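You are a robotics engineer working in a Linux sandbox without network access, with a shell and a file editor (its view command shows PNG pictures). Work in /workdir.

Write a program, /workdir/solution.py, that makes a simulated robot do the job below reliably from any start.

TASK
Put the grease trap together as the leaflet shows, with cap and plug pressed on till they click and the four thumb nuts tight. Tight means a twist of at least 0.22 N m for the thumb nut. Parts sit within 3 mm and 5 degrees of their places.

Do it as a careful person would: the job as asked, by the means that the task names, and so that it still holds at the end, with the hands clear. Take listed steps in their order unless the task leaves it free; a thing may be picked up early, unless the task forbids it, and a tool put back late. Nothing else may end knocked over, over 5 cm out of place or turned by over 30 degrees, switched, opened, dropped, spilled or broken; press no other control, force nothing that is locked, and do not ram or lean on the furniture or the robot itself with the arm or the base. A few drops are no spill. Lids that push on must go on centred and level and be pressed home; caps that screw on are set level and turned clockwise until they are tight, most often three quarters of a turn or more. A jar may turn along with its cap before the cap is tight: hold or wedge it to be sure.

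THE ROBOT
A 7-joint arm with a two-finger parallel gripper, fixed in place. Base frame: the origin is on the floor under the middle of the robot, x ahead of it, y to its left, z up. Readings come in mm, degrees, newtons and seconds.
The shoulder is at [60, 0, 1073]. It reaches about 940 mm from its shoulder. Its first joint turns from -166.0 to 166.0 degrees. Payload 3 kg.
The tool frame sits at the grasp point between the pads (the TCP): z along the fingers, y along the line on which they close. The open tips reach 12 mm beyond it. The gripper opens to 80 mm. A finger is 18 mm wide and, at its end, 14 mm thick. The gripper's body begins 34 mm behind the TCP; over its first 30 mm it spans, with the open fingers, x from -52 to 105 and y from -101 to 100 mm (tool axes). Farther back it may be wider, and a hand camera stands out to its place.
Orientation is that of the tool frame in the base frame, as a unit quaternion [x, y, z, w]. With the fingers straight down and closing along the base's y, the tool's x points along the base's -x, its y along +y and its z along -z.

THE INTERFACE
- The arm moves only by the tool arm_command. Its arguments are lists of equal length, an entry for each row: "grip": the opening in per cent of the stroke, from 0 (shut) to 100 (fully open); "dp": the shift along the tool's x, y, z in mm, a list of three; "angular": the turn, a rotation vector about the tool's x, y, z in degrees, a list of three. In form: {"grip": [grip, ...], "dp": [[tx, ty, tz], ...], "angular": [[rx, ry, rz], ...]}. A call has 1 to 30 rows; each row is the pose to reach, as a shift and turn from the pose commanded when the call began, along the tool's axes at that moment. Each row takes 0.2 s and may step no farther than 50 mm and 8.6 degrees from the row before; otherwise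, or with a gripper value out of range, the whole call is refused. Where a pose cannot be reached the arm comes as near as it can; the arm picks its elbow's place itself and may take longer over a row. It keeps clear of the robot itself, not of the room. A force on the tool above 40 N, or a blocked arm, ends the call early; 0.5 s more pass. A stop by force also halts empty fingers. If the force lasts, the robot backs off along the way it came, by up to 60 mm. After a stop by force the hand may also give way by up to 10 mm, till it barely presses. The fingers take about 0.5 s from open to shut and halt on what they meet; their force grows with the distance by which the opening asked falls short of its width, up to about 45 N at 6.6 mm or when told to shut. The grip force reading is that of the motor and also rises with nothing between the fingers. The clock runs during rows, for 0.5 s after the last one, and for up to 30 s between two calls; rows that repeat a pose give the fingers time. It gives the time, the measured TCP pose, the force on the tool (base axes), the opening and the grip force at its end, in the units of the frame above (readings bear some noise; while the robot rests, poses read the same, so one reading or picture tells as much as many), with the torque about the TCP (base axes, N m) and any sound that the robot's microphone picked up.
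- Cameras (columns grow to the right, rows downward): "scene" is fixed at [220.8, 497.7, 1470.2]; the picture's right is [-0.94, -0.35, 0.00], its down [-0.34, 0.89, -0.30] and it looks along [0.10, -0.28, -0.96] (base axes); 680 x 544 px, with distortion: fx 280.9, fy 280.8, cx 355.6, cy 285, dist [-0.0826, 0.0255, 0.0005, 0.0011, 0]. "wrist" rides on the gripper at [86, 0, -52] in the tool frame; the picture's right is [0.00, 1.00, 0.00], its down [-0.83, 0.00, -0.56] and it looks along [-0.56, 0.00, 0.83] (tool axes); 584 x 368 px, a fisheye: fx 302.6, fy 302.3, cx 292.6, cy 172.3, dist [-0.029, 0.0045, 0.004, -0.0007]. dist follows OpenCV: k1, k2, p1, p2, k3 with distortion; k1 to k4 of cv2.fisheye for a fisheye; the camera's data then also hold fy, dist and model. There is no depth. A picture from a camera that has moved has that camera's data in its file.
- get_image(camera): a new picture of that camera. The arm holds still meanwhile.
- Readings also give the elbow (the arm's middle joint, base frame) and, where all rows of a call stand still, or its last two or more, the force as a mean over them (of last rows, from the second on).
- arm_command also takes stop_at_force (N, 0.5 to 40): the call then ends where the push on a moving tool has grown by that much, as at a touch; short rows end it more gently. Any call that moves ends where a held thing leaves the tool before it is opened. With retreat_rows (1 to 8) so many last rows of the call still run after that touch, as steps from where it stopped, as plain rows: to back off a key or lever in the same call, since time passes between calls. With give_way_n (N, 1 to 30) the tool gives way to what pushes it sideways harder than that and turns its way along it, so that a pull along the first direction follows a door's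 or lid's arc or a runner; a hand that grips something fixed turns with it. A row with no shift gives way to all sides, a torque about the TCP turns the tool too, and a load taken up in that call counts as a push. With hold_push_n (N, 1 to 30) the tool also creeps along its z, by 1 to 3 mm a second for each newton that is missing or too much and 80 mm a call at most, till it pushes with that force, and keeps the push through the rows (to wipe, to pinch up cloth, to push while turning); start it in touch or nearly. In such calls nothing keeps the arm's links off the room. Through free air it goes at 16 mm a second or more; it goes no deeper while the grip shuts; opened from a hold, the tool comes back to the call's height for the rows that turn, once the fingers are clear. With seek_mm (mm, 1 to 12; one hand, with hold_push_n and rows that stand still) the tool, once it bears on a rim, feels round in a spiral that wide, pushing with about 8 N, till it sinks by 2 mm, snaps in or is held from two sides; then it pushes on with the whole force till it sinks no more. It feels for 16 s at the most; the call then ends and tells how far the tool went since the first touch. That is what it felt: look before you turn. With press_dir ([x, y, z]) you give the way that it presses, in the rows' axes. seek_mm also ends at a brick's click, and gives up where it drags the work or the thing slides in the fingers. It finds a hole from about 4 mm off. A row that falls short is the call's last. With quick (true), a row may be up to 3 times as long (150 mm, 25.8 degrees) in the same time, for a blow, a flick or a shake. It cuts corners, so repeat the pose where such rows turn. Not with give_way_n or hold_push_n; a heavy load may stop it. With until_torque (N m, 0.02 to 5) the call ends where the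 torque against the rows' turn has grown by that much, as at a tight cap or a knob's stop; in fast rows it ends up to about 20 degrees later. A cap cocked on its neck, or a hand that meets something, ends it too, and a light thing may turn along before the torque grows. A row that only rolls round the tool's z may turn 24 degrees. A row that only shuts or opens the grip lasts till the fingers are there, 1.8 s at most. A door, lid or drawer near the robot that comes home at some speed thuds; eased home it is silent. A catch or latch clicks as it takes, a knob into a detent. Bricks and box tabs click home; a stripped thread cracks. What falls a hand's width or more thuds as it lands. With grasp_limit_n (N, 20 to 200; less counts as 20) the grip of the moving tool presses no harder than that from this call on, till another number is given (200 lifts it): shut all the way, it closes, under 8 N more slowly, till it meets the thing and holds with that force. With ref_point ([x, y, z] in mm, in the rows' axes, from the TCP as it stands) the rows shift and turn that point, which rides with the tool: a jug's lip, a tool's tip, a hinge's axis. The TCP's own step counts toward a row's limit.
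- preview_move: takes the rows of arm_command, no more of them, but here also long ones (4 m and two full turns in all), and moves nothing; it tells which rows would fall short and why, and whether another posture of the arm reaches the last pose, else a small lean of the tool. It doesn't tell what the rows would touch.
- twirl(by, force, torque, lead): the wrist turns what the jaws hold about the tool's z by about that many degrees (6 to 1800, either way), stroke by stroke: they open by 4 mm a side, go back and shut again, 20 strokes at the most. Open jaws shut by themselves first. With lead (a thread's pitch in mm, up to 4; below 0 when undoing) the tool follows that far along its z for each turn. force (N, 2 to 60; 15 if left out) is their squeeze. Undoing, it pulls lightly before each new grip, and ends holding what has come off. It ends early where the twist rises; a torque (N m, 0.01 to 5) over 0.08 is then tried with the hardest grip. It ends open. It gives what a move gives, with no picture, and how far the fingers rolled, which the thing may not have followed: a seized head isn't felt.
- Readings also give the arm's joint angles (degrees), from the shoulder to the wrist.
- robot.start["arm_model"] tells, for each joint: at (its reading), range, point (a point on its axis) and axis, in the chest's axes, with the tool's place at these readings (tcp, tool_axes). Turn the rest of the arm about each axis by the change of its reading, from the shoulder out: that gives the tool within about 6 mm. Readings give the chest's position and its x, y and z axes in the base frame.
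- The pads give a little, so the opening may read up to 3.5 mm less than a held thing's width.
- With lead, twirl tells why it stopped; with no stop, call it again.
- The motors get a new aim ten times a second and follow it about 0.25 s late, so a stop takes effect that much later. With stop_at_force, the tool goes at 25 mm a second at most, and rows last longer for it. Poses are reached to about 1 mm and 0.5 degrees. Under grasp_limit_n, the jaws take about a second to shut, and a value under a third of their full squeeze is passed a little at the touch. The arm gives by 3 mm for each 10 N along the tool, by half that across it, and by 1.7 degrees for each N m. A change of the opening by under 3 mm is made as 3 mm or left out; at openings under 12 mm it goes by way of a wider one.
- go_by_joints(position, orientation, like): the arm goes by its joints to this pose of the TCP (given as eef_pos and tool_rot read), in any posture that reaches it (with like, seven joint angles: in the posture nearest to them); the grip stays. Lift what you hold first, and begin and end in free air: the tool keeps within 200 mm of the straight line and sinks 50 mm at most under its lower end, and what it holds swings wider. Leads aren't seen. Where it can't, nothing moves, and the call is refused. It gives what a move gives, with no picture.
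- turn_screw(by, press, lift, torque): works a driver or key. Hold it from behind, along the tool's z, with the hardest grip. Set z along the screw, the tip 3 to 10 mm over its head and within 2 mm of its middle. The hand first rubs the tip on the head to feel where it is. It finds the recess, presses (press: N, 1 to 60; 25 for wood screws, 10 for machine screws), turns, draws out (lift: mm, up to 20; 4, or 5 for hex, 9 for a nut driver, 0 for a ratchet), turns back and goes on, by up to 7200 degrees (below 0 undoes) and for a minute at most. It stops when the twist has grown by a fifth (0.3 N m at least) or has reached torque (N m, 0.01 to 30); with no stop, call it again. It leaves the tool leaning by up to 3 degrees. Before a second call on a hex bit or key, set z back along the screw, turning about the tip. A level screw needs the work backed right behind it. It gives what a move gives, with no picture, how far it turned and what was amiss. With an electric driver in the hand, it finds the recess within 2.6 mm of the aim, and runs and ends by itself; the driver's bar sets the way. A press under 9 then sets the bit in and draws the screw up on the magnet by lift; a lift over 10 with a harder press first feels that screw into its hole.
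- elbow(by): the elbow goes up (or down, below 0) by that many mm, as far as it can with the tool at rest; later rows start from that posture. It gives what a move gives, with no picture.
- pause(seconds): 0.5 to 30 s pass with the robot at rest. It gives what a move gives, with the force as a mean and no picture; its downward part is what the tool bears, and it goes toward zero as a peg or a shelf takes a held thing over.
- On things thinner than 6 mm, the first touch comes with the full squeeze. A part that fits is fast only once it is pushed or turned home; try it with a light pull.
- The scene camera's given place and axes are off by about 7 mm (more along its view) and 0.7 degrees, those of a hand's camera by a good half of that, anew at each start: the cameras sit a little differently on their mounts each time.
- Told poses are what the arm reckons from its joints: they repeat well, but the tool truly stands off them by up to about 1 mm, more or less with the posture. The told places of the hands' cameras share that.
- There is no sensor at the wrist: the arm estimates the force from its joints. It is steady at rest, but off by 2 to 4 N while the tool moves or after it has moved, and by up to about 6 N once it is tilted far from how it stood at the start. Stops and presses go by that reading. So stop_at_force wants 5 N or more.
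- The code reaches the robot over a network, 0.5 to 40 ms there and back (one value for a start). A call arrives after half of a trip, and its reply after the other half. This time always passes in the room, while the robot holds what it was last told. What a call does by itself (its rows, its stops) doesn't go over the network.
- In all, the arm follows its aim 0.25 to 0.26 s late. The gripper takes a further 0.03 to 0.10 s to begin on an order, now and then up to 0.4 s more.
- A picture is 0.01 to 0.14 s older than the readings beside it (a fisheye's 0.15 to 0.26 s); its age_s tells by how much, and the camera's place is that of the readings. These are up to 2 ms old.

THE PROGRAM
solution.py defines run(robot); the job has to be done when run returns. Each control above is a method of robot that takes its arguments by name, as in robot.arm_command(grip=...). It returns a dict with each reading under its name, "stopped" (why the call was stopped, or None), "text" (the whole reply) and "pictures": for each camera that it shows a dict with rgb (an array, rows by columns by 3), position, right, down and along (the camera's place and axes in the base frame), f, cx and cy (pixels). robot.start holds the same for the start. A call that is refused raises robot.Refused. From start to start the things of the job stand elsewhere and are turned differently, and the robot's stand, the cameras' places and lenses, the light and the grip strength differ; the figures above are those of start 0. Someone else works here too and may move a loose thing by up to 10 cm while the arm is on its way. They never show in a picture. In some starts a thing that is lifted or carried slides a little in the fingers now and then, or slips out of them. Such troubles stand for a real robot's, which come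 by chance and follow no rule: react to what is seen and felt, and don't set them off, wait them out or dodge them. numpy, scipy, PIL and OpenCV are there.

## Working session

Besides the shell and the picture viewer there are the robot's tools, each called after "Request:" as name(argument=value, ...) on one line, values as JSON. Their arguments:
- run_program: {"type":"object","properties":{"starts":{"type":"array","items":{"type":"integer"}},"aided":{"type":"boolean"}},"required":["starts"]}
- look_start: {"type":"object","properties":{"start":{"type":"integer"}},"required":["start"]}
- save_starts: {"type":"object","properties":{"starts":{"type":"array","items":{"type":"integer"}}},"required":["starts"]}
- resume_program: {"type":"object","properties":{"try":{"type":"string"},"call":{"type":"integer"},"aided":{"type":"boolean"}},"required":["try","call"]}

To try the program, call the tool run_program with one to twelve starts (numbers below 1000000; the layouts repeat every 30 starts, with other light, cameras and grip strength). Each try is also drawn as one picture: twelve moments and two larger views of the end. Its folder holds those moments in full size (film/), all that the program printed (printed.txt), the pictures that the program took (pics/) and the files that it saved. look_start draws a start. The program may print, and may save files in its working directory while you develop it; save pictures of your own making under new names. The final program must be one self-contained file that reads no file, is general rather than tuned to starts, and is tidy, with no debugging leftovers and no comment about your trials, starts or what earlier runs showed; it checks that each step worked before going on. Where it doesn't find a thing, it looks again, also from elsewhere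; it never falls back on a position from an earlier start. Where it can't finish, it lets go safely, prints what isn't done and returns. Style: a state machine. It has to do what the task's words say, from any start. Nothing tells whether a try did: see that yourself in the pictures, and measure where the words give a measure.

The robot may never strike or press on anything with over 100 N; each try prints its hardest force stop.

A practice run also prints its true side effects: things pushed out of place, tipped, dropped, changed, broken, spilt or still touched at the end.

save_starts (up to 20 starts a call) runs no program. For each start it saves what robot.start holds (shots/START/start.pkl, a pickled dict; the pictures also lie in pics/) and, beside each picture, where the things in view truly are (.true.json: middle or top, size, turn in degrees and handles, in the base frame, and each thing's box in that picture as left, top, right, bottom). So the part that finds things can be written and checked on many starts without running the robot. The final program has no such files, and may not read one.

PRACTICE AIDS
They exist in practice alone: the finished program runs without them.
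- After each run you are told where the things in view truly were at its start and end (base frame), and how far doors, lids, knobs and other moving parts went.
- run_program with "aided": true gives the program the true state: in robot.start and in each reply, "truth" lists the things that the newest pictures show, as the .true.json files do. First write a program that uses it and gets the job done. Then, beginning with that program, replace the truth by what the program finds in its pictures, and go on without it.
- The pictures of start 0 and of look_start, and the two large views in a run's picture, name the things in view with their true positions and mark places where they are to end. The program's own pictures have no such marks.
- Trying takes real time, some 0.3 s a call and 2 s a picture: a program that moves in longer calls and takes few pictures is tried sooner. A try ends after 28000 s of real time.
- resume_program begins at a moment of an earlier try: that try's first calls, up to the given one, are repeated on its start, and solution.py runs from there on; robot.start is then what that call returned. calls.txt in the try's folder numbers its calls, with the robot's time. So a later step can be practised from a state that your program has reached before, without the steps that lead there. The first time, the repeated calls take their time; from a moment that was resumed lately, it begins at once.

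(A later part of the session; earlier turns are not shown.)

```bash
cd /workdir && cat src/e_plan.py
```

```text
# ---------------------------------------------------------------- the leaflet


@dataclass(eq=False)
class Step:
    kind: Kind
    seat: tuple              # where the part's foot belongs, in the trap's frame
    yaw: float = 0.0
    early: float = 0.0       # how far over its seat the part may stand before it is pressed or screwed home
    tilt: float = 0.0        # how far it may be tilted on its way in

    @property
    def hover(self):
        """How far over its seat the part is clear of the whole trap."""
        return STUD_Z + 19 - self.seat[2]

    def target(self, trap, yaw=0.0):
        return compose(trap, (np.array(self.seat, float), yawed(self.yaw + yaw)))


def leaflet(trap):
    """The steps in their order; of the studs, the farthest comes first, while there is most choice of parts."""
    studs = sorted(STUDS, key=lambda stud: -apart(carry(trap, (*stud, 0)), SHOULDER))
    return [Step(SCREEN, (-46.3, 0, FLOOR_Z), 90), Step(WEIR, (6.2, 0, FLOOR_Z), 90), Step(SCUM, (57.8, 0, FLOOR_Z), 90),
            Step(BASKET, (-92.7, 0, LEDGE_Z), 90, tilt=6.0), Step(PIPE, (SOCKET[0], 0, FLOOR_Z), early=20.0),
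            Step(CAP, (SOCKET[0], 0, 117.0), early=4.0), Step(LID, (0, 0, LID_Z)), Step(PLUG, (PLUG_X, 0, 149.5), early=2.0),
            *[Step(WASHER, (*stud, 157.0)) for stud in studs], *[Step(NUT, (*stud, 166.0), early=7.3) for stud in studs]]


# ---------------------------------------------------------------- where the loose things are


@dataclass(eq=False)
class Thing:
    kind: Kind
    pose: tuple
    belief: float = 0.0      # grows with each sighting, fades when it should have been seen
    distance: float = 1e4    # from the camera when its pose was measured
    visits: int = 0

    def covers(self, point):
        local = carry(inverse(self.pose), point)
        return bool(np.all(np.abs(local[:2]) < self.kind.extent[1, :2]))


class Bench:
    def __init__(self):
        self.things = []
        self.wanted = {kind: kind.count for kind in PARTS}
        self.trap = None
        self.assembly = TRAP.body
        self.rack = np.zeros((0, 3))
        self.vacant = []

    def likely(self, kind, spare=0):
        ranked = sorted((t for t in self.things if t.kind is kind), key=lambda t: -t.belief)
        return ranked[:self.wanted[kind] + spare] if self.wanted[kind] else []

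    def obstacles(self, but=None):
        things = [t for kind in PARTS for t in self.likely(kind, 1) if t is not but and t.belief > 0.2]
        rack = [] if but and but.kind in PLATES else [self.rack]
        return np.vstack([carry(self.trap, self.assembly), *rack, *(carry(t.pose, t.kind.body) for t in things)])

    def in_sight(self, view, thing):
        top = thing.pose[0] + UP * thing.kind.height
        way, length = unit(top - view.eye), np.linalg.norm(top - view.eye)
        if way[2] > -0.6 or not view.shows(view.project(carry(thing.pose, thing.kind.body))).all():
            return False
        offset = self.obstacles(thing) - view.eye
        return not np.any((offset @ way < length) & (np.linalg.norm(np.cross(offset, way), axis=1) < 20))

    def note(self, view, kinds=None):
        """Takes in what a picture shows of the parts that are still wanted; returns the things seen."""
        seen = []
        for kind in kinds or [kind for kind in PARTS if self.wanted[kind]]:
            for pose, score in sightings(kind, view):
                same = [t for t in self.things if t.kind is kind and apart(t.pose[0], pose[0]) < 14]
                thing = same[0] if same else Thing(kind, pose)
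                self.things += [] if same else [thing]
                thing.belief = min(thing.belief + score - 0.25, 1.5)
                distance = np.linalg.norm(pose[0] - view.eye) / score
                if distance < 1.3 * thing.distance:
                    thing.pose, thing.distance = pose, distance
                seen.append(thing)
            for thing in self.things:
                if thing.kind is kind and thing not in seen and self.in_sight(view, thing):
                    thing.belief = 0.5 * thing.belief - 0.05
        hosts = [t for kind in (LID, BASKET) for t in self.likely(kind) if t.belief > 0.5]
        self.things = [t for t in self.things if t.belief > 0 and not any(h is not t and h.covers(t.pose[0]) for h in hosts)
                       and np.any(np.abs(carry(inverse(self.trap), t.pose[0])[:2]) > (RIM_X, RIM_Y))]
        return [t for t in seen if t in self.things]

    def taken(self, thing):
        self.things = [t for t in self.things if t is not thing and apart(t.pose[0], thing.pose[0]) > 20]
        if thing.kind in PLATES:
            self.rack = np.vstack([self.rack, carry(thing.pose, fence(86, 22, (0, 20)))])
        else:
            self.vacant.append(thing.pose[0])

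    def fitted(self, step):
        self.wanted[step.kind] -= 1
        self.assembly = np.vstack([self.assembly, carry(step.target(standing(0, 0, z=0)), step.kind.body)])


# ---------------------------------------------------------------- planning grasps

ROOMY = 12.0                 # clearance beyond which more is no better
OVER_ALL = TABLE + 205.0     # nothing of the job reaches this high
HOPELESS, DETOUR = 300.0, 40.0    # costs: of what can't be done, and of setting a part down on the way
SPINS = np.arange(-95.0, 190.0, 5.0)
JAW_PLAY = 12.0             # how much wider than a part the jaws open for it


def hand_boxes(gap):
    """The gripper and its camera as boxes (low corner, high corner) in the tool's frame."""
    boxes = [((-26, -103, -126), (26, 103, -34)), ((-52, -19, -98), (105, 19, -39)), ((-33, -35, -110), (33, 35, -45)),
             ((-45, -45, -200), (45, 45, -105)), ((-26, -92, -150), (26, 0, -126))]
    for thick, back, front in ((15, -4, 12), (21, -20, -4), (27, -34, -20)):
        boxes += [((-10, gap / 2, back), (10, gap / 2 + thick, front)), ((-10, -gap / 2 - thick, back), (10, -gap / 2, front))]
    return np.array(boxes, float)


BODY_CORNERS = np.vstack([corners(*box) for box in hand_boxes(0)[:2]])


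def box_distance(boxes, pose, points):
    """How far the nearest point is from boxes that stand at a pose; below zero if it is inside."""
    local = carry(inverse(pose), points).T
    beyond = np.abs(local[:, None] - boxes.mean(1).T[..., None]) - np.ptp(boxes, axis=1).T[..., None] / 2
    deepest = beyond.max(0).min(initial=ROOMY)
    return deepest if deepest < 0 else np.sqrt((np.maximum(beyond, 0) ** 2).sum(0).min(initial=ROOMY ** 2))


def forearm_distance(pose, points):
    """How far the nearest point is from the wrist and the forearm, which stands out to its left."""
    down = pose[1][:, 2]
    back = pose[0] - WRIST_BACK * down
    left = unit(np.cross(down, SHOULDER - back))
    inward = np.cross(left, down)
    wrist = back + WRIST_SIDE * inward
    span = np.linalg.norm(SHOULDER - wrist)
    rise = np.degrees(np.arccos(min((FOREARM ** 2 + span ** 2 - UPPER_ARM ** 2) / (2 * FOREARM * span), 1.0))) + 10
    forearm = turn(left * rise) @ unit(SHOULDER - wrist)
    offset = points[points[:, 2] > min(back[2], wrist[2]) - 110] - wrist
    beside, least = offset @ left, ROOMY
    flat = offset - beside[:, None] * left
    for way, length, right_end, left_end in ((forearm, 200, 20, 138), (-inward, WRIST_SIDE, -56, 56)):
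        radial = np.linalg.norm(flat - np.clip(flat @ way, 0, length)[:, None] * way, axis=1) - 54
        beyond = np.array([radial, np.maximum(right_end - beside, beside - left_end)])
        least = np.where(beyond.max(0) < 0, beyond.max(0), np.hypot(*np.maximum(beyond, 0))).min(initial=least)
    tube = offset - np.clip(offset @ forearm, 120, 380)[:, None] * forearm
    return min(least, np.linalg.norm(tube, axis=1).min(initial=1e3) - 60)


def clearance(poses, gap, points, kind=None, held=None):
    """The least distance between the points and the hand, the wrist and what is held, over these poses."""
    boxes = hand_boxes(gap)
    least = min(ROOMY, carry(poses[0], BODY_CORNERS)[:, 2].min() - TABLE)
    spread = np.hypot(*(points - poses[0][0]).T[:2])
    for pose in poses:
        drift = apart(pose[0], poses[0][0])
        if held:
            part = compose(pose, held)
            near = points[(spread < drift + kind.size + 70) & (points[:, 2] > part[0][2] - 40)]
            least = min(least, box_distance(kind.extent[None], part, near))
        near = points[(spread < drift + 190) & (points[:, 2] > pose[0][2] - 30)]
        least = min(least, box_distance(boxes, pose, near))
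        least = min(least, forearm_distance(pose, points))
        if least < -8:
            break
    return least


def crowding(room):
    return (ROOMY - room) ** 2 / 8 + (60.0 if room < 1.5 else 0.0)


def strain(pose):
    """A cost for standing at the end of the arm's reach or of the wrist's turn."""
    if not in_reach(pose):
        return HOPELESS
    spin = to_polar(pose)[3]
    return 0.3 * max(wrist_distance(pose) - 700, 0.0) + 0.01 * abs(spin - 10) + 0.5 * max(abs(spin - 45) - 145, 0.0)


@dataclass
class Grasp:
    thing: Thing
    turn: float              # the hand's heading, counted from the thing's x if it has one
    pitch: float = 0.0
    roll: float = 0.0
    offset: float = 0.0
    slant: float = 0.0       # 0 if the way in and out is upright, 1 if it runs along the fingers
    swerve: float = 0.0      # how much that way leads to the hand's left
    aside: bool = False      # the thing has to be set down and taken again before it can be fitted

    def height(self):
        kind, lean = self.thing.kind, np.radians([self.pitch, self.roll])
        dip = 12 * np.cos(lean).prod() + np.abs(np.sin(lean)) @ [9.0, (kind.width + JAW_PLAY) / 2 + 15]
        return max(kind.hold, kind.floor + dip)

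    def pose(self, aligned=False):
        """The hand's pose; aligned leaves out the roll, which the thing follows once it is gripped."""
        heading = self.turn + (bearing(self.thing.pose[1][:, 0]) if self.thing.kind.period else 0.0)
        return (self.thing.pose[0] + yawed(heading) @ [self.offset, 0.0, self.height()],
                hand_axes(heading, self.pitch, 0.0 if aligned else self.roll))

    def held(self):
        """The thing's pose in the tool's frame; a round one counts as turned like the hand."""
        place, axes = self.thing.pose
        return compose(inverse(self.pose(aligned=True)), (place, axes if self.thing.kind.period else yawed(self.turn)))

    def way_out(self, low=0.0, high=None):
        """The hand's poses from one height over the grasp to another, by default till all is cleared."""
        place, axes = self.pose()
        high = OVER_ALL - self.thing.pose[0][2] if high is None else high
        drift = self.slant * (axes[:, 2] / axes[2, 2] - UP) + self.swerve * at_height(axes[:, 1], 0.0)
        return [drawn_in((place + UP * rise + drift * max(rise - 10, 0.0), axes))
                for rise in np.linspace(low, high, int((high - low) / 18) + 2)]

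    def room(self, way, points):
        return clearance(way, self.thing.kind.width + JAW_PLAY, points, self.thing.kind, self.held())


def hand_at(step, trap, held, yaw, over=0.0):
    """The hand's pose when the part is so far over its seat, tilted no more than the arm's length asks for."""
    place, axes = shifted(step.target(trap, yaw), UP * over)
    for tilt in np.arange(0.0, step.tilt + 0.1, 0.5):
        pose = compose((place, turn(-tilt * yawed(azimuth(place))[:, 1]) @ axes), inverse(held))
        if wrist_distance(pose) < WRIST_FAR - 3:
            break
    return pose


def longest_run(flags):
    best, first = (0, 0), 0
    for k, flag in enumerate(flags):
        first = first if flag else k + 1
        best = max(best, (first, k + 1), key=lambda run: run[1] - run[0])
    return best


def plan_placing(step, bench, held, earlier=None):
    """The cost of setting a part that is held like this, and the turns about its seat to use, the first one first."""
    kind, points = step.kind, carry(bench.trap, bench.assembly[bench.assembly[:, 2] > step.seat[2] + 1])
    seat = step.target(bench.trap)
    yaws = np.arange(0, 360, kind.period) if kind.period else azimuth(seat[0]) + SPINS[::-1] - bearing(seat[1][:, 0])
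    costs = np.zeros(len(yaws))
    for k, yaw in enumerate(yaws):
        way = [hand_at(step, bench.trap, held, yaw, step.early + over) for over in (0, 15, 30)]
        cost = max(strain(way[0]), strain(hand_at(step, bench.trap, held, yaw, step.hover)))
        costs[k] = cost + crowding(clearance(way, kind.width + JAW_PLAY, points)) if cost < HOPELESS else cost
    if kind is not NUT:
        best = np.argmin(costs + (0.0 if earlier is None else 0.1 * np.abs(wrap(yaws - earlier))))
        return costs[best], yaws[[best]]
    first, last = longest_run(costs < 40)
    return (np.mean(costs[first:last]) + 300 / (last - first), yaws[first:last]) if last - first > 10 else (HOPELESS, yaws)


def best_grasp(bench, things, leans, further_cost):
    """The cheapest of the grasps with these leans, (cost, pitch, roll, offset), and a clear way; or None."""
    least, best = HOPELESS, None
    obstacles = {thing: bench.obstacles(thing) for thing in things}
    for lean_cost, *lean in sorted(leans):
        for thing in things if lean_cost < least else []:
            turns = (0.0, 180.0) if thing.kind.period else azimuth(thing.pose[0]) + np.arange(-100, 201, 10)
            for cost, turn_ in sorted((lean_cost + strain(Grasp(thing, t, *lean).pose()), t) for t in turns):
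                grasp = Grasp(thing, turn_, *lean)
                if cost >= least:
                    break
                cost += further_cost(grasp) + 10 * max(1.0 - thing.belief, 0.0)
                bound = cost + crowding(grasp.room([grasp.pose()], obstacles[thing]))
                for slant, swerve in [(s, w) for w in (0, 0.3, -0.3) for s in ((0, 1) if any(lean[:2]) else (0,))]:
                    grasp = Grasp(thing, turn_, *lean, slant, swerve)
                    way = grasp.way_out() if bound < least - 0.5 else []
                    if way and all(wrist_distance(pose) >= WRIST_NEAR for pose in way):
                        total = cost + crowding(grasp.room(way, obstacles[thing])) + 10 * abs(swerve)
                        least, best = (total, grasp) if total < least else (least, best)
    return best


def plan_grasp(step, bench, things):
    """The best way to take one of these things so that it can be set in its place, if need be by way of the bench."""
    kind, known = step.kind, {}

    def placing_cost(grasp):
        key = grasp.pitch, grasp.roll, grasp.offset, grasp.turn if kind.period else 0
        if key not in known:
            own_room = box_distance(hand_boxes(0)[:2], inverse(grasp.held()), kind.body)
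            overlap = kind.height + 12 - grasp.height() - kind.width / 2 * abs(np.sin(np.radians(grasp.roll)))
            askew = grasp.roll and not kind.period
            cost = HOPELESS if askew else plan_placing(step, bench, grasp.held())[0]
            aside = not kind.period and cost > DETOUR
            known[key] = crowding(own_room) + (HOPELESS if grasp.roll and overlap < 5 else DETOUR if aside else cost), aside
        return known[key]

    offsets = np.linspace(-kind.leeway, kind.leeway, 7) if kind.leeway else [0.0]
    leans = [(0.5 * abs(p) + 1.5 * abs(r) + 6 * abs(o) / max(kind.leeway, 1), p, r, o)
             for p in range(-44, 29, 4) for r in range(-18, 19, 3) for o in offsets]
    best = best_grasp(bench, things, leans, lambda grasp: placing_cost(grasp)[0])
    return best and replace(best, aside=placing_cost(best)[1])


def plan_set_down(bench, grasp):
    """Where to put down what is held: a round part on the roomiest place that has come free, others where they were."""
    if grasp.thing.kind.period:
        return grasp
    places = [Thing(grasp.thing.kind, standing(*place[:2]), 1.0) for place in bench.vacant]

    def narrowness(other):
        return max(crowding(np.hypot(*(bench.obstacles() - other.thing.pose[0]).T[:2]).min() / 10), strain(
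            (other.pose()[0], hand_axes(azimuth(other.thing.pose[0])))) / 10)

    return best_grasp(bench, places, [(0.0, grasp.pitch, 0.0, 0.0)], narrowness) or grasp


def plan_press(step, bench, gap):
    """The hand's pose when its finger tips rest on the part and that is home."""
    top = step.target(bench.trap)[0] + UP * step.kind.height
    points = carry(bench.trap, bench.assembly)
    options = []
    for pitch in (0.0, 4.0, 8.0, 12.0):
        for spin in SPINS[::2]:
            axes = hand_axes(azimuth(top) + spin, pitch)
            pose = top - 12 * axes[:, 2] + UP * 9 * np.sin(np.radians(pitch)), axes
            options.append((pitch + strain(pose) + crowding(clearance([pose], gap, points)), pose))
    return min(options, key=lambda option: option[0])[1]


# ---------------------------------------------------------------- screwing a nut down

THREAD_PITCH = 1.25
FREE_RUN, FULL_RUN = 1750.0, 2450.0    # a nut comes down after turning by an angle between these
TIGHT = 0.42                 # N m; well over the 0.22 asked for, as the torque is only estimated


class Thread:
    """Turns a held nut down its stud in strokes, between the first and the last of the given angles."""

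    def __init__(self, arm, held, angles, seat_height):
        self.arm, self.held, self.seat_height = arm, held, seat_height
        self.first, self.last = angles[0], angles[-1]
        self.foot, self.angle = at_height(compose(arm.pose, held)[0], seat_height + 6.8), self.first
        self.turned = 0.0
        self.idle = [arm.twist]      # torque readings while the nut runs freely

    def swing(self, angle, step, **options):
        """Turns the hand about the stud; with the jaws shut it follows the thread."""
        lead = 0.0 if self.arm.gap else THREAD_PITCH / 360

        def foot(a):
            return at_height(self.foot, max(self.foot[2] + lead * (a - self.angle), self.seat_height))

        angles = np.linspace(self.angle, angle, int(np.ceil(abs(angle - self.angle) / step)) + 1)[1:]
        poses = [compose((foot(a), yawed(a)), inverse(self.held)) for a in (*angles, angle)]
        stopped = self.arm.send(poses, quick=step > 8, **options)
        if stopped:
            angle += wrap(bearing(compose(self.arm.pose, self.held)[1][:, 0]) - angle, -60.0 if angle < self.angle else -300.0)
        self.turned += (self.angle - angle) * (lead > 0)
        self.foot, self.angle = foot(angle), angle
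        return stopped

    def regrip(self, angle):
        self.arm.grip(NUT.width + JAW_PLAY)
        self.swing(angle, 22.0)
        self.arm.grip(0.0)

    def load(self):
        return self.arm.twist - np.median(self.idle)

    def stroke(self):
        """Turns on; tells whether the nut seems to have come down."""
        if self.angle - self.last < 10:
            self.regrip(self.first)
        if self.turned < FREE_RUN - 10:
            stopped = self.swing(max(self.angle + self.turned - FREE_RUN, self.last), 15.0 if self.turned else 8.0, until_torque=0.6)
            self.idle += [] if stopped else [self.arm.twist]
            return bool(stopped)
        stopped = self.swing(max(self.angle - 140, self.last), 5.0, until_torque=0.5)
        return bool(stopped) or self.load() > 0.2 or self.turned > FULL_RUN

    def proves_tight(self):
        """Turns on in small steps till the torque is surely high enough, or the pads slip on a tight nut."""
        loads = []
        while len(loads) < 24:
            if self.angle - self.last < (3 if loads else 30):
                self.regrip(self.first)
            self.swing(self.angle - 3, 3.0)
            loads.append(self.load())
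            if len(loads) >= 3 and np.mean(loads[-3:]) > TIGHT:
                return True
            if len(loads) == 5 and np.mean(loads) < 0.1:
                return False
        return np.convolve(loads, np.full(6, 1 / 6), "valid").max() > 0.33

    def undo(self):
        while self.turned > 1:
            if self.first - self.angle < 10:
                self.regrip(self.last)
            self.swing(self.first, 8.0)
```

```bash
cd /workdir && cat src/f_job.py
```

```text
# ---------------------------------------------------------------- the job

HOVER = 50.0                 # over a grasp, for the last look
SURE = 0.35                  # the belief in a thing at which the hand goes down to it


class Stuck(Exception):
    """The job can't be taken any further."""


def viewpoints(point, height, back=70.0):
    """Poses from which the hand's camera has a point in view, each from another side."""
    poses = []
    for spin in (0, 90, -90, 45, -45, 180, 135):
        ahead = yawed(azimuth(point) + spin)[:, 0]
        pose = drawn_in((at_height(point - back * ahead, height), hand_axes(bearing(ahead))), WRIST_FAR - 10)
        if in_reach(pose) and apart(pose[0], SHOULDER) > 280 and (point - pose[0]) @ ahead > back - 40:
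            poses.append(pose)
    return poses or [from_polar([azimuth(point), 300, height, 180, 0, 0])]


class Job:
    """A state machine: each state is a method that does its share and returns the next state."""

    def __init__(self, robot):
        self.robot, self.arm, self.bench = robot, Arm(robot), Bench()
        self.mount = np.zeros(6)
        self.views = []              # pictures of the survey
        self.steps = []              # what is still to do
        self.tries = Counter()       # attempts within the present step
        self.grasp = None
        self.held = None             # the part's pose in the tool's frame, while it is in the hand
        self.yaws = None
        self.halt = None             # where the last move was cut short

    def run(self):
        state = self.survey
        try:
            while state:
                state = state()
        except (Stuck, self.robot.Refused) as trouble:
            self.give_up(trouble)

    @property
    def step(self):
        return self.steps[0]

    @property
    def kind(self):
        return self.steps[0].kind

    def attempt(self, what, limit):
        self.tries[what] += 1
        if self.tries[what] > limit:
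            raise Stuck(f"{limit} attempts to {what} have failed")

    # ---- moving and looking

    def safe_height(self):
        return OVER_ALL + max(15.0, np.linalg.norm(self.held[0]) if self.held else 0.0)

    def travel(self, pose):
        for extra in (0, 0, 50):
            if not self.arm.travel(pose, self.safe_height() + extra):
                return
            self.halt = self.arm.pose[0]
        raise Stuck("the arm's way is blocked")

    def look(self):
        picture = self.robot.get_image(camera="wrist")["pictures"]["wrist"]
        return View(picture, self.arm.pose[0], self.arm.opening, self.mount)

    def look_at(self, point, variant=0, height=1040.0, back=70.0):
        poses = viewpoints(point, max(height, self.safe_height()), back)
        self.travel(poses[variant % len(poses)])
        return self.hide_held(self.look())

    def hide_held(self, view):
        if self.held:
            view.hide(carry(compose(view.tool, self.held), corners(*self.kind.extent + [[-3], [3]])))
        return view

    def holding(self):
        return max(self.kind.width - 5, 0.5 * self.kind.width) < self.arm.opening < self.kind.width + 2.5

    def track_trap(self, view):
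        """Corrects the trap's pose from a picture; False if that doesn't show it where it was."""
        edges, rise = (rim_edges, 0.0) if self.bench.wanted[LID] else (lid_edges, LID_Z)
        fit = Fit([view], edges, shifted(self.bench.trap, UP * rise), (2, 2, 0, 0, 0, 0.7), (5, 3, 2))
        if fit.support > 0.6 and fit.shown > 0.12:
            self.bench.trap = shifted(fit.pose, -UP * rise)
            return True
        return False

    def locate_trap(self):
        """Looks at the trap from above, and follows it if it has been moved."""
        for variant in range(6):
            old = self.bench.trap
            view = self.look_at(old[0], variant, 1060.0 + 40 * (variant > 0))
            seen = sightings(TRAP, view) if self.bench.wanted[LID] else sightings(LID, view, TABLE + LID_Z)
            for (place, axes), score in seen:
                if score > 0.6 and apart(place, old[0]) < 170:
                    self.bench.trap = at_height(place, TABLE), axes if axes[:, 0] @ old[1][:, 0] > 0 else axes @ yawed(180)
                    break
            if self.track_trap(view) and apart(self.bench.trap[0], old[0]) < 5:
                return
        raise Stuck("the trap isn't to be seen")

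    def measure_held(self, view):
        """Corrects the part's pose in the hand from a picture; False if it has slid too far to tell."""
        expected = compose(view.tool, self.held)
        if self.kind in (CAP, PLUG, WASHER, NUT):
            fit = Fit([view], hub_edges if self.kind is NUT else self.kind.edges, expected, (3, 1, 0, 0, 0, 0), (8, 5, 2.5))
            return fit.support > 0.4 and apart(fit.pose[0], expected[0]) < 3.0
        freedom = (4, 4, 4, 3, 3, 3) if self.kind is LID or self.grasp.roll else (4, 1, 4, 1, 4, 1)
        for tip, sag in [(t, s) for s in (0, 6) for t in (0, 4, -4, 9, -9)]:
            guess = compose(view.tool, compose((np.array([0.0, 0.0, sag]), turn([0, tip, 0])), self.held))
            fit = Fit([view], self.kind.edges, guess, freedom, (10, 6, 4, 2.5))
            if fit.support > 0.68:
                self.held = compose(inverse(view.tool), fit.pose)
                return True
        return False

    def over_seat(self):
        return compose(self.arm.pose, self.held)[0][2] - TABLE - self.step.seat[2]

    def let_go(self):
        self.arm.send([self.arm.pose])
        self.arm.grip(self.kind.width + JAW_PLAY)
        self.held = None

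    # ---- states: getting to know the bench

    def survey(self):
        stations = [(a, 370) for a in (100, 70, 40, 10, -20)] + [(a, 600) for a in (-10, 20, 50, 80)]
        while len(self.views) < 2 * len(stations):
            angle, radius = stations[len(self.views) % len(stations)]
            self.travel(from_polar([angle, radius, 1080, 0, 0, 0]))
            self.views.append(self.look())
            if len(self.views) >= 5:
                seen = [sighting for view in self.views[-5:] for sighting in sightings(TRAP, view)]
                pose, score = max(seen, key=lambda sighting: sighting[1], default=(None, 0.0))
                if score > 0.65:
                    self.bench.trap = pose
                    return self.calibrate
        raise Stuck("the trap wasn't found")

    def calibrate(self):
        """Finds the camera's error and the trap's pose together, from views all round the empty trap."""
        centre, views = self.bench.trap[0], []
        for spin, back, height in ((90, 60, 1060), (-90, 60, 1060), (0, 60, 1060), (0, 0, 965)):
            ahead = yawed(azimuth(centre) + spin)[:, 0]
            self.travel(drawn_in((at_height(centre - back * ahead, height), hand_axes(bearing(ahead))), WRIST_FAR - 4))
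            views.append(self.look())
        rough = Fit(views, rim_edges, self.bench.trap, (9, 9, 0, 0, 0, 3), (14, 9, 6, 4, 3), np.zeros(6))
        ends = [compose(rough.pose, (np.zeros(3), yawed(yaw))) for yaw in (0, 180)]
        socket = ring(20.7, [SOCKET[2]], SOCKET)
        blue = [np.mean([np.nan_to_num(view.read("is blue", carry(end, socket)[None])) for view in views]) for end in ends]
        fit = Fit(views, empty_trap_edges, ends[np.argmax(blue)], (9, 9, 0, 0, 0, 3), (10, 6, 4, 3, 2), np.zeros(6))
        if np.ptp(blue) < 0.15 or min(Fit([view], rim_edges, fit.pose, [0.01] * 6, ()).support for view in views) < 0.55:
            self.attempt("measure the trap", 3)
            self.locate_trap()
            return self.calibrate
        self.mount, self.bench.trap = fit.change[6:], fit.pose
        for view in self.views + views[:3]:
            view.remount(self.mount)
            self.bench.note(view)
        self.steps = leaflet(self.bench.trap)
        return self.find

    def search(self):
        """Looks over the bench, place by place, till a part of the wanted kind shows."""
        self.attempt(f"search for the {self.kind.name}", 3)
        middle = azimuth(self.bench.trap[0])
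        places = [from_polar([middle + a, r, TABLE, 0, 0, 0])[0] for r in (400, 620, 800) for a in (-50, -25, 0, 22, 44)]
        while places and not any(thing.belief > SURE and not thing.visits for thing in self.bench.likely(self.kind)):
            places.sort(key=lambda place: apart(place, self.arm.pose[0]))
            self.bench.note(self.look_at(places.pop(0), self.tries[f"search for the {self.kind.name}"] - 1))
        return self.find

    # ---- states: fetching a part

    def find(self):
        things = [thing for thing in self.bench.likely(self.kind) if thing.visits < 4]
        if not things:
            return self.search
        self.attempt(f"find the {self.kind.name}", 16)
        choice = plan_grasp(self.step, self.bench, things) if len(things) > 1 else None
        thing = choice.thing if choice else things[0]
        seen = self.bench.note(self.look_at(thing.pose[0], thing.visits))
        thing.visits += 1
        sure = [thing for thing in self.bench.likely(self.kind) if thing in seen and thing.belief > SURE]
        self.grasp = plan_grasp(self.step, self.bench, sure) if sure else None
        return self.approach if self.grasp else self.find

    def approach(self):
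        thing, way = self.grasp.thing, self.grasp.way_out(HOVER)
        self.arm.gap = self.kind.width + JAW_PLAY
        self.travel(way[-1])
        if not self.arm.along(way[::-1], 12, stop_at_force=12):
            view = self.look()
            fit = fit_part(self.kind, view, thing.pose, 5.0)
            if fit.support > (0.35 if self.kind is NUT else 0.55) and apart(fit.pose[0], thing.pose[0]) < 7:
                thing.pose = fit.pose
                return self.take
            self.bench.note(view)
        return self.back_off

    def take(self):
        way = self.grasp.way_out(0.0, HOVER)
        if self.arm.along(way[::-1], 4, stop_at_force=10):
            return self.back_off
        self.arm.grip(0.0)
        if not self.holding():
            self.let_go()
            return self.back_off
        place, axes = self.grasp.held()
        self.held = place - (self.arm.pose[0] - way[0][0]) @ way[0][1] * [1, 0, 1], axes
        self.bench.taken(self.grasp.thing)
        if self.arm.along(way, 8) or self.arm.along(self.grasp.way_out(HOVER), 25):
            self.halt = self.arm.pose[0]
            return self.set_down if self.holding() else self.lost
        return self.set_down if self.grasp.askew else self.bring

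    def back_off(self):
        self.grasp.thing.belief *= 0.4
        self.withdraw(self.grasp)
        return self.find

    def withdraw(self, grasp):
        self.arm.along([pose for pose in grasp.way_out() if pose[0][2] > self.arm.aim[0][2]] or [self.arm.aim], 20)

    def set_down(self):
        """Stands the part on the bench, to take it afresh."""
        self.stand_on_bench()
        self.attempt(f"get a good hold of the {self.kind.name}", 5)
        self.locate_trap()
        return self.find

    def stand_on_bench(self):
        plan = plan_set_down(self.bench, self.grasp)
        correction = compose(plan.held(), inverse(self.held)) if self.kind.period else (np.zeros(3), np.eye(3))
        way = [drawn_in(compose(pose, correction)) for pose in plan.way_out()]
        if self.arm.aim[0][2] > way[-1][0][2] - 5 or apart(self.arm.aim[0], way[0][0]) > 100:
            self.travel(way[-1])
        way = [pose for pose in way[::-1] if pose[0][2] <= self.arm.aim[0][2] + 1]
        self.arm.along(way[:-2] or [self.arm.aim], 12, stop_at_force=10) or self.arm.along(
            way[-2:] + [shifted(way[-1], -UP * 4)], 3, stop_at_force=7)
        self.let_go()
        self.bench.things.append(Thing(self.kind, plan.thing.pose, 1.0))
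        self.withdraw(plan)

    def lost(self):
        """The part has slipped out of the fingers: it may have fallen into its place, or onto the bench."""
        self.let_go()
        self.attempt(f"keep hold of the {self.kind.name}", 5)
        where = self.arm.pose[0] if self.halt is None else self.halt
        if apart(where, self.grasp.thing.pose[0]) < 90:
            self.withdraw(self.grasp)
        if apart(where, self.step.target(self.bench.trap)[0]) < 60 and self.in_place(self.step.early):
            return self.press if self.kind in PRESSED else self.check
        self.bench.note(self.look_at(where))
        return self.find

    # ---- states: fitting a part

    def hand(self, over):
        return hand_at(self.step, self.bench.trap, self.held, self.yaws[0], over)

    def can_place(self):
        cost, self.yaws = plan_placing(self.step, self.bench, self.held)
        return cost < 100

    def bring(self):
        self.halt = None
        if not self.can_place():
            return self.set_down
        self.travel(drawn_in(self.hand(self.step.hover)))
        if not self.holding():
            return self.lost
        view = self.look()
        if not self.measure_held(view) and self.tries[f"get a good hold of the {self.kind.name}"] < 3:
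            return self.set_down
        if self.kind is not LID and not self.track_trap(self.hide_held(view)):
            self.locate_trap()
        return self.insert if self.can_place() else self.set_down

    def seated(self):
        return self.over_seat() < self.step.early + {NUT: 1.6, CAP: 3.0, PLUG: 3.0}.get(self.kind, 5.0)

    def insert(self):
        step, arm = self.step, self.arm
        hover = drawn_in(self.hand(step.hover))
        if apart(hover[0], arm.aim[0]) > 12 or np.linalg.norm(rotvec(hover[1].T @ arm.aim[1])) > 8:
            self.travel(hover)
        arm.along([hover, self.hand(step.hover - 10), self.hand(step.early - 4)], 3, stop_at_force=8)
        if self.holding() and not self.seated():
            arm.line(shifted(arm.aim, UP * (step.early - 4 - self.over_seat())), 3, stop_at_force=8)
        if self.holding() and not self.seated():
            arm.send([arm.aim] * 5, hold_push_n=8, seek_mm=4, press_dir=(-UP @ arm.aim[1]).tolist())
            if not self.seated():
                arm.line(shifted(arm.aim, UP * (step.early - 4 - self.over_seat())), 3, stop_at_force=6)
        if not self.holding():
            return self.lost
        if self.kind is NUT:
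            return self.screw if 4.5 < self.over_seat() < 11.5 else self.draw_out
        return self.release if self.seated() else self.draw_out

    def draw_out(self):
        self.arm.line(drawn_in(shifted(self.arm.aim, UP * (self.step.hover - self.over_seat()))), 8)
        if not self.holding():
            return self.lost
        self.attempt(f"seat the {self.kind.name}", 6)
        if self.tries[f"seat the {self.kind.name}"] % 2 == 0 or self.kind is LID:
            return self.set_down
        self.locate_trap()
        return self.bring

    def release(self):
        self.let_go()
        self.arm.line(drawn_in(shifted(self.arm.aim, UP * 30)), 10)
        return self.press if self.kind in PRESSED else self.check

    def press(self):
        """Pushes the part home with the finger tips."""
        arm, gap = self.arm, 14.0 if self.kind is PIPE else 0.0
        pose = plan_press(self.step, self.bench, gap)
        arm.gap = gap
        self.travel(drawn_in(shifted(pose, UP * (self.step.early + 15))))
        for force in (30, 35, 35):
            arm.along([shifted(pose, UP * (self.step.early + 4))], 4, stop_at_force=10)
            arm.along([shifted(pose, -UP * 14)], 1.2, stop_at_force=force)
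            over = arm.pose[0][2] - pose[0][2]
            arm.line(drawn_in(shifted(pose, UP * (self.step.early + 10))), 8)
            if over < 2.5 and (self.kind is PIPE or arm.sounds):
                break
        if over > 2.5:
            raise Stuck(f"the {self.kind.name} won't go home")
        return self.check

    def screw(self):
        place, axes = self.step.target(self.bench.trap)
        nut = Thread(self.arm, self.held, bearing(axes[:, 0]) + self.yaws, place[2])
        felt = nut.stroke()
        on_thread = self.over_seat() < 9.4
        while on_thread and self.holding() and not (felt and nut.proves_tight()):
            if nut.turned > FULL_RUN + 700:
                self.let_go()
                raise Stuck("a thumb nut won't come tight")
            felt = nut.stroke()
        if not self.holding():
            return self.lost
        if on_thread and nut.turned > FREE_RUN - 400:
            return self.release
        nut.undo()
        return self.draw_out

    def in_place(self, over=0.0):
        """Whether a picture shows the part on its seat, or up to so far over it."""
        for variant in range(3):
            view = self.look_at(self.step.target(self.bench.trap)[0], variant, 1010.0, 30.0)
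            if self.kind is not LID and not self.track_trap(view):
                self.locate_trap()
                continue
            target = shifted(self.step.target(self.bench.trap), UP * over / 2)
            fit = fit_part(self.kind, view, target, 1.0, 3.0 + over / 2)
            if fit.support > 0.35 and np.linalg.norm(fit.pose[0] - target[0]) < 3.5 + over / 2:
                return True
        return False

    def check(self):
        if not self.in_place():
            self.attempt(f"fit the {self.kind.name}", 2)
            return self.find
        self.bench.fitted(self.steps.pop(0))
        self.tries.clear()
        self.arm.sounds.clear()
        for thing in self.bench.things:
            thing.visits = 0
        return self.find if self.steps else self.finish

    def finish(self):
        self.clear_hand()
        print("The grease trap is together.")

    def clear_hand(self):
        self.arm.line(drawn_in(shifted(self.arm.aim, UP * max(1080 - self.arm.aim[0][2], 0.0))), 30)

    def give_up(self, trouble):
        try:
            if self.held:
                self.stand_on_bench()
            self.clear_hand()
        except (Stuck, self.robot.Refused):
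            self.arm.grip(STROKE)
        left = ", ".join(step.kind.name for step in self.steps) or "all parts"
        print(f"Not finished: {trouble}. Not fitted: {left}.")


def run(robot):
    Job(robot).run()
```

```bash
cd /workdir && cat src/b_view.py
```

```text
# ---------------------------------------------------------------- the hand's camera

CAMERA_PLACE = np.array([86.0, 0.0, -52.0])
HUES = {"red": (0, 13), "orange": (22, 11), "yellow": (48, 13), "green": (138, 38), "blue": (219, 22)}


def sample(image, uv):
    flat = np.ascontiguousarray(uv.reshape(-1, uv.shape[-2], 2), np.float32)
    return cv2.remap(image, flat, None, cv2.INTER_CUBIC, borderMode=cv2.BORDER_REPLICATE).reshape(uv.shape[:-1])


def corners(low, high):
    return np.array([[x, y, z] for x in (low[0], high[0]) for y in (low[1], high[1]) for z in (low[2], high[2])], float)


class View:
    """A picture of the hand's camera. The mount is that camera's error: a shift and a turn in its own axes."""

    def __init__(self, picture, tool_position, opening, mount):
        self.focal = np.array([picture["f"], picture["fy"]])
        self.centre = np.array([picture["cx"], picture["cy"]])
        self.lens = np.array(picture["dist"], float)
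        told = Rotation.from_matrix(np.column_stack([picture["right"], picture["down"], picture["along"]])).as_matrix()
        nominal = Rotation.from_matrix([[0, -0.8271, -0.5621], [1, 0, 0], [0, -0.5621, 0.8271]]).as_matrix()
        self.tool = np.array(tool_position, float), told @ nominal.T
        self.told = carry(self.tool, CAMERA_PLACE), told
        self.remount(mount)
        rgb = picture["rgb"].astype(np.float32)
        plain = rgb[(rgb.max(2) - rgb.min(2) < 0.22 * rgb.max(2)) & (rgb.max(2) < 235)].mean(0)
        self.rgb = cv2.GaussianBlur(rgb * (plain.mean() / plain), (0, 0), 0.7)
        self.signals = {}
        self.clear = np.zeros(rgb.shape[:2], np.uint8)
        self.clear[3:-34, 3:-3] = 1
        self.clear[cv2.dilate((cv2.blur(rgb.max(2), (5, 5)) < 1.5).astype(np.uint8), np.ones((15, 15))) > 0] = 0
        for side in (-1, 1):
            y = side * (opening / 2 + np.array([-1.5, 15.0, 30.0]))
            self.hide(carry(self.tool, np.vstack([corners((-10, y[0], -12), (10, y[1], 13)),
                                                  corners((-12, y[0], -36), (12, y[2], -22))])))

    def remount(self, mount):
        self.eye, self.axes = compose(self.told, (mount[:3], turn(mount[3:])))

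    def hide(self, points):
        """Leaves out the part of the picture that a body with these corners covers."""
        spread = (points[:, None] + points[None]).reshape(-1, 3) / 2
        cv2.fillConvexPoly(self.clear, cv2.convexHull(np.round(self.project(spread)).astype(np.int32)), 0)

    def project(self, points):
        p = (np.asarray(points, float) - self.eye) @ self.axes
        off = np.hypot(p[..., 0], p[..., 1]) + 1e-9
        angle = np.minimum(np.arctan2(off, p[..., 2]), 1.6)
        bent = angle * np.polyval([*self.lens[::-1], 1.0], angle ** 2)
        return p[..., :2] * (bent / off)[..., None] * self.focal + self.centre

    def rays(self, uv):
        p = (np.asarray(uv, float) - self.centre) / self.focal
        bent = np.linalg.norm(p, axis=-1) + 1e-9
        angle = bent
        for _ in range(6):
            angle = bent / np.polyval([*self.lens[::-1], 1.0], angle ** 2)
        return np.concatenate([p * (np.sin(angle) / bent)[..., None], np.cos(angle)[..., None]], -1) @ self.axes.T

    def on_level(self, uv, z):
        ray = self.rays(uv)
        return self.eye + ray * ((z - self.eye[2]) / np.minimum(ray[..., 2], -1e-3))[..., None]

    def shows(self, uv):
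        u, v = np.round(uv[..., 0]).astype(int), np.round(uv[..., 1]).astype(int)
        rows, columns = self.clear.shape
        return self.clear[np.clip(v, 0, rows - 1), np.clip(u, 0, columns - 1)] > 0

    def signal(self, name):
        """'light' and 'dark' are brightness; a colour is its strength; 'is ' and a colour goes from 0 to 1."""
        if name not in self.signals:
            if name in ("light", "dark"):
                image = self.rgb.mean(2) * (1 if name == "light" else -1)
            else:
                hue, strength = cv2.split(cv2.cvtColor(self.rgb, cv2.COLOR_RGB2HSV))[0], np.ptp(self.rgb, axis=2)
                middle, width = HUES[name.split()[-1]]
                near = np.clip(1.5 * (1.4 - np.abs(wrap(hue - middle)) / width), 0, 1)
                pure = np.clip((strength / (self.rgb.max(2) + 15) - 0.22) / 0.16, 0, 1)
                image = near * (pure if name.startswith("is ") else strength)
            self.signals[name] = image.astype(np.float32)
        return self.signals[name]

    def read(self, name, points):
        """The signal at these points; NaN where the picture doesn't show them."""
        uv = self.project(points)
        return np.where(self.shows(uv), sample(self.signal(name), uv), np.nan)


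# ---------------------------------------------------------------- fitting outlines to pictures


class Edge:
    """Points on an edge of a model, with its direction and the way that leads out of the body.

    The kind says what the signal does there: 'falls' outwards, 'jumps' either way, or has a 'ridge' 3 mm wide.
    """

    def __init__(self, points, along, outward, signal, kind="falls", weight=1.0):
        self.points = np.asarray(points, float).reshape(-1, 3)
        self.along = np.broadcast_to(along, self.points.shape)
        self.outward = np.broadcast_to(outward, self.points.shape)
        self.signal, self.kind, self.weight = signal, kind, weight


def line_edge(a, b, outward, signal, kind="falls", weight=1.0, spacing=5.0):
    a, b = np.array(a, float), np.array(b, float)
    count = max(3, int(np.linalg.norm(b - a) / spacing))
    share = (np.arange(count)[:, None] + 0.5) / count
    return Edge(a + (b - a) * share, unit(b - a), outward, signal, kind, weight)


def frame_edges(centre, half_x, half_y, signal, kind="falls", weight=1.0, margin=2.0, spacing=5.0):
    """The four sides of a level rectangle."""
    edges = []
    for out, run in (([half_x, 0, 0], [0, half_y - margin, 0]), ([0, half_y, 0], [half_x - margin, 0, 0])):
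        for side in (-1, 1):
            middle = np.add(centre, np.multiply(out, side))
            edges.append(line_edge(middle - run, middle + run, unit(out) * side, signal, kind, weight, spacing))
    return edges


def arc_edge(centre, radius, signal, kind="falls", weight=1.0, middle=0.0, span=360.0, count=36, hole=False):
    angle = np.radians(middle + span * ((np.arange(count) + 0.5) / count - 0.5))
    out = np.column_stack([np.cos(angle), np.sin(angle), 0 * angle])
    return Edge(np.add(centre, out * radius), np.cross(UP, out), -out if hole else out, signal, kind, weight)


def block_edges(eye, low, high, signal, weight=1.0, spacing=4.0):
    """The outline of a block as it is seen from the eye, less its foot."""
    faces = [(axis, side) for axis in range(3) for side in (0, 1)]
    bounds = np.array([low, high], float)
    seen = {(axis, side): (eye[axis] - bounds[side, axis]) * (2 * side - 1) > 0 for axis, side in faces}
    edges = []
    for first in faces:
        for second in faces:
            if first[0] != second[0] and seen[first] and not seen[second] and (2, 0) not in (first, second):
                ends = bounds.copy()
                outward = np.zeros(3)
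                for axis, side in (first, second):
                    ends[:, axis] = bounds[side, axis]
                    outward[axis] = 2 * side - 1
                inset = 0.08 * (ends[1] - ends[0])
                edges.append(line_edge(ends[0] + inset, ends[1] - inset, outward, signal, "falls", weight, spacing))
    return edges


def trace(view, pose, edge, reach):
    """Looks across an edge by so many pixels: where it was seen, the normal there, and how clearly."""
    points = carry(pose, edge.points)
    uv = view.project(points)
    along = unit(view.project(points + 0.5 * edge.along @ pose[1].T) - uv + 1e-9)
    normal = along[:, ::-1] * [1, -1]
    outward = ((view.project(points + 0.5 * edge.outward @ pose[1].T) - uv) * normal).sum(1) * 2
    normal *= np.where(outward < 0, -1, 1)[:, None]
    offsets = np.arange(-reach, reach + 0.01, 0.25 if reach < 5 else 0.5)
    image = view.signal(edge.signal)

    def profile(shift):
        return sample(image, uv[:, None] + normal[:, None] * (offsets + shift)[..., None])

    if edge.kind == "ridge":
        side = np.clip(2.0 * np.abs(outward), 2.0, 7.0)[:, None]
        inside, outside = profile(-side), profile(side)
        top = (profile(-0.2 * side) + profile(0.2 * side)) / 2
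        response = np.minimum(top - inside, top - outside) + 0.1 * (top - inside)
    else:
        response = profile(-1.0) - profile(1.0)
        response = np.abs(response) if edge.kind == "jumps" else response
    best = (response * (1 - 0.4 * (offsets / reach) ** 2)).argmax(1).clip(1, len(offsets) - 2)
    rows = np.arange(len(uv))
    for _ in range(2):
        best = (best + np.argmax([response[rows, best + k] for k in (-1, 0, 1)], axis=0) - 1).clip(1, len(offsets) - 2)
    before, peak, after = (response[rows, best + k] for k in (-1, 0, 1))
    bend = np.minimum(before - 2 * peak + after, -1e-6)
    offset = offsets[best] + np.clip(0.5 * (before - after) / bend, -1, 1) * (offsets[1] - offsets[0])
    found = uv + normal * offset[:, None]
    shown = view.shows(uv) & view.shows(uv + 3 * normal) & view.shows(uv - 3 * normal)
    clarity = np.clip((peak - 2.0) / 8.0, 0, 1) * (peak >= np.maximum(before, after)) * shown
    return found, normal, clarity, shown


class Fit:
    """Moves a model until its edges lie on those of the pictures.

    model(eye) gives the edges that show from a place; freedom gives, for shifts along the model's axes and turns
    about them, how far off the guess may be (0 holds it). With a mount, the camera's error is found as well.
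    """

    def __init__(self, views, model, guess, freedom, reaches=(8, 5, 3, 2), mount=None):
        self.views, self.model, self.guess, self.mount = views, model, guess, mount
        spread = np.array([*freedom, *([0] * 6 if mount is None else [3, 3, 6, 0.5, 0.5, 0.5])], float)
        self.free = np.flatnonzero(spread)
        self.spread = spread[self.free]
        self.change = np.zeros(12)
        self.pose = self.apply(self.change)
        for reach in reaches:
            self.match(reach)
            self.solve(max(0.5, reach / 4))
        self.match(2.5)
        close = np.abs(self.misses(self.change)) < 1.2
        self.shown = float(self.visible.mean())
        self.support = float((self.clarity * close).sum() / max((self.weights * self.visible).sum(), 1e-6))

    def apply(self, change):
        if self.mount is not None:
            for view in self.views:
                view.remount(self.mount + change[6:])
        return compose(self.guess, (change[:3], turn(change[3:6])))

    def match(self, reach):
        self.matches, columns = [], []
        for view in self.views:
            edges = self.model(carry(inverse(self.pose), view.eye))
            traces = [trace(view, self.pose, edge, reach) for edge in edges]
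            found, normal, clarity, shown = (np.concatenate(part) for part in zip(*traces))
            weights = np.concatenate([np.full(len(edge.points), edge.weight) for edge in edges])
            self.matches.append((view, np.vstack([edge.points for edge in edges]), found, normal))
            columns.append((clarity * weights, weights, shown))
        self.clarity, self.weights, self.visible = (np.concatenate(part) for part in zip(*columns))

    def misses(self, change):
        pose = self.apply(change)
        return np.concatenate([((view.project(carry(pose, points)) - found) * normal).sum(1)
                               for view, points, found, normal in self.matches])

    def solve(self, scale):
        miss = self.misses(self.change)
        slopes = np.column_stack([(self.misses(self.change + 0.01 * np.eye(12)[k]) - miss) * 100 for k in self.free])
        step = np.zeros(len(self.free))
        for width in (3 * scale, 2 * scale, scale, scale, scale):
            weight = self.clarity / (1 + ((miss + slopes @ step) / width) ** 2) ** 2
            step = -np.linalg.solve((slopes.T * weight) @ slopes + np.diag(self.spread ** -2.0),
                                    (slopes.T * weight) @ miss + self.change[self.free] / self.spread ** 2)
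        self.change[self.free] += step
        self.pose = self.apply(self.change)
```

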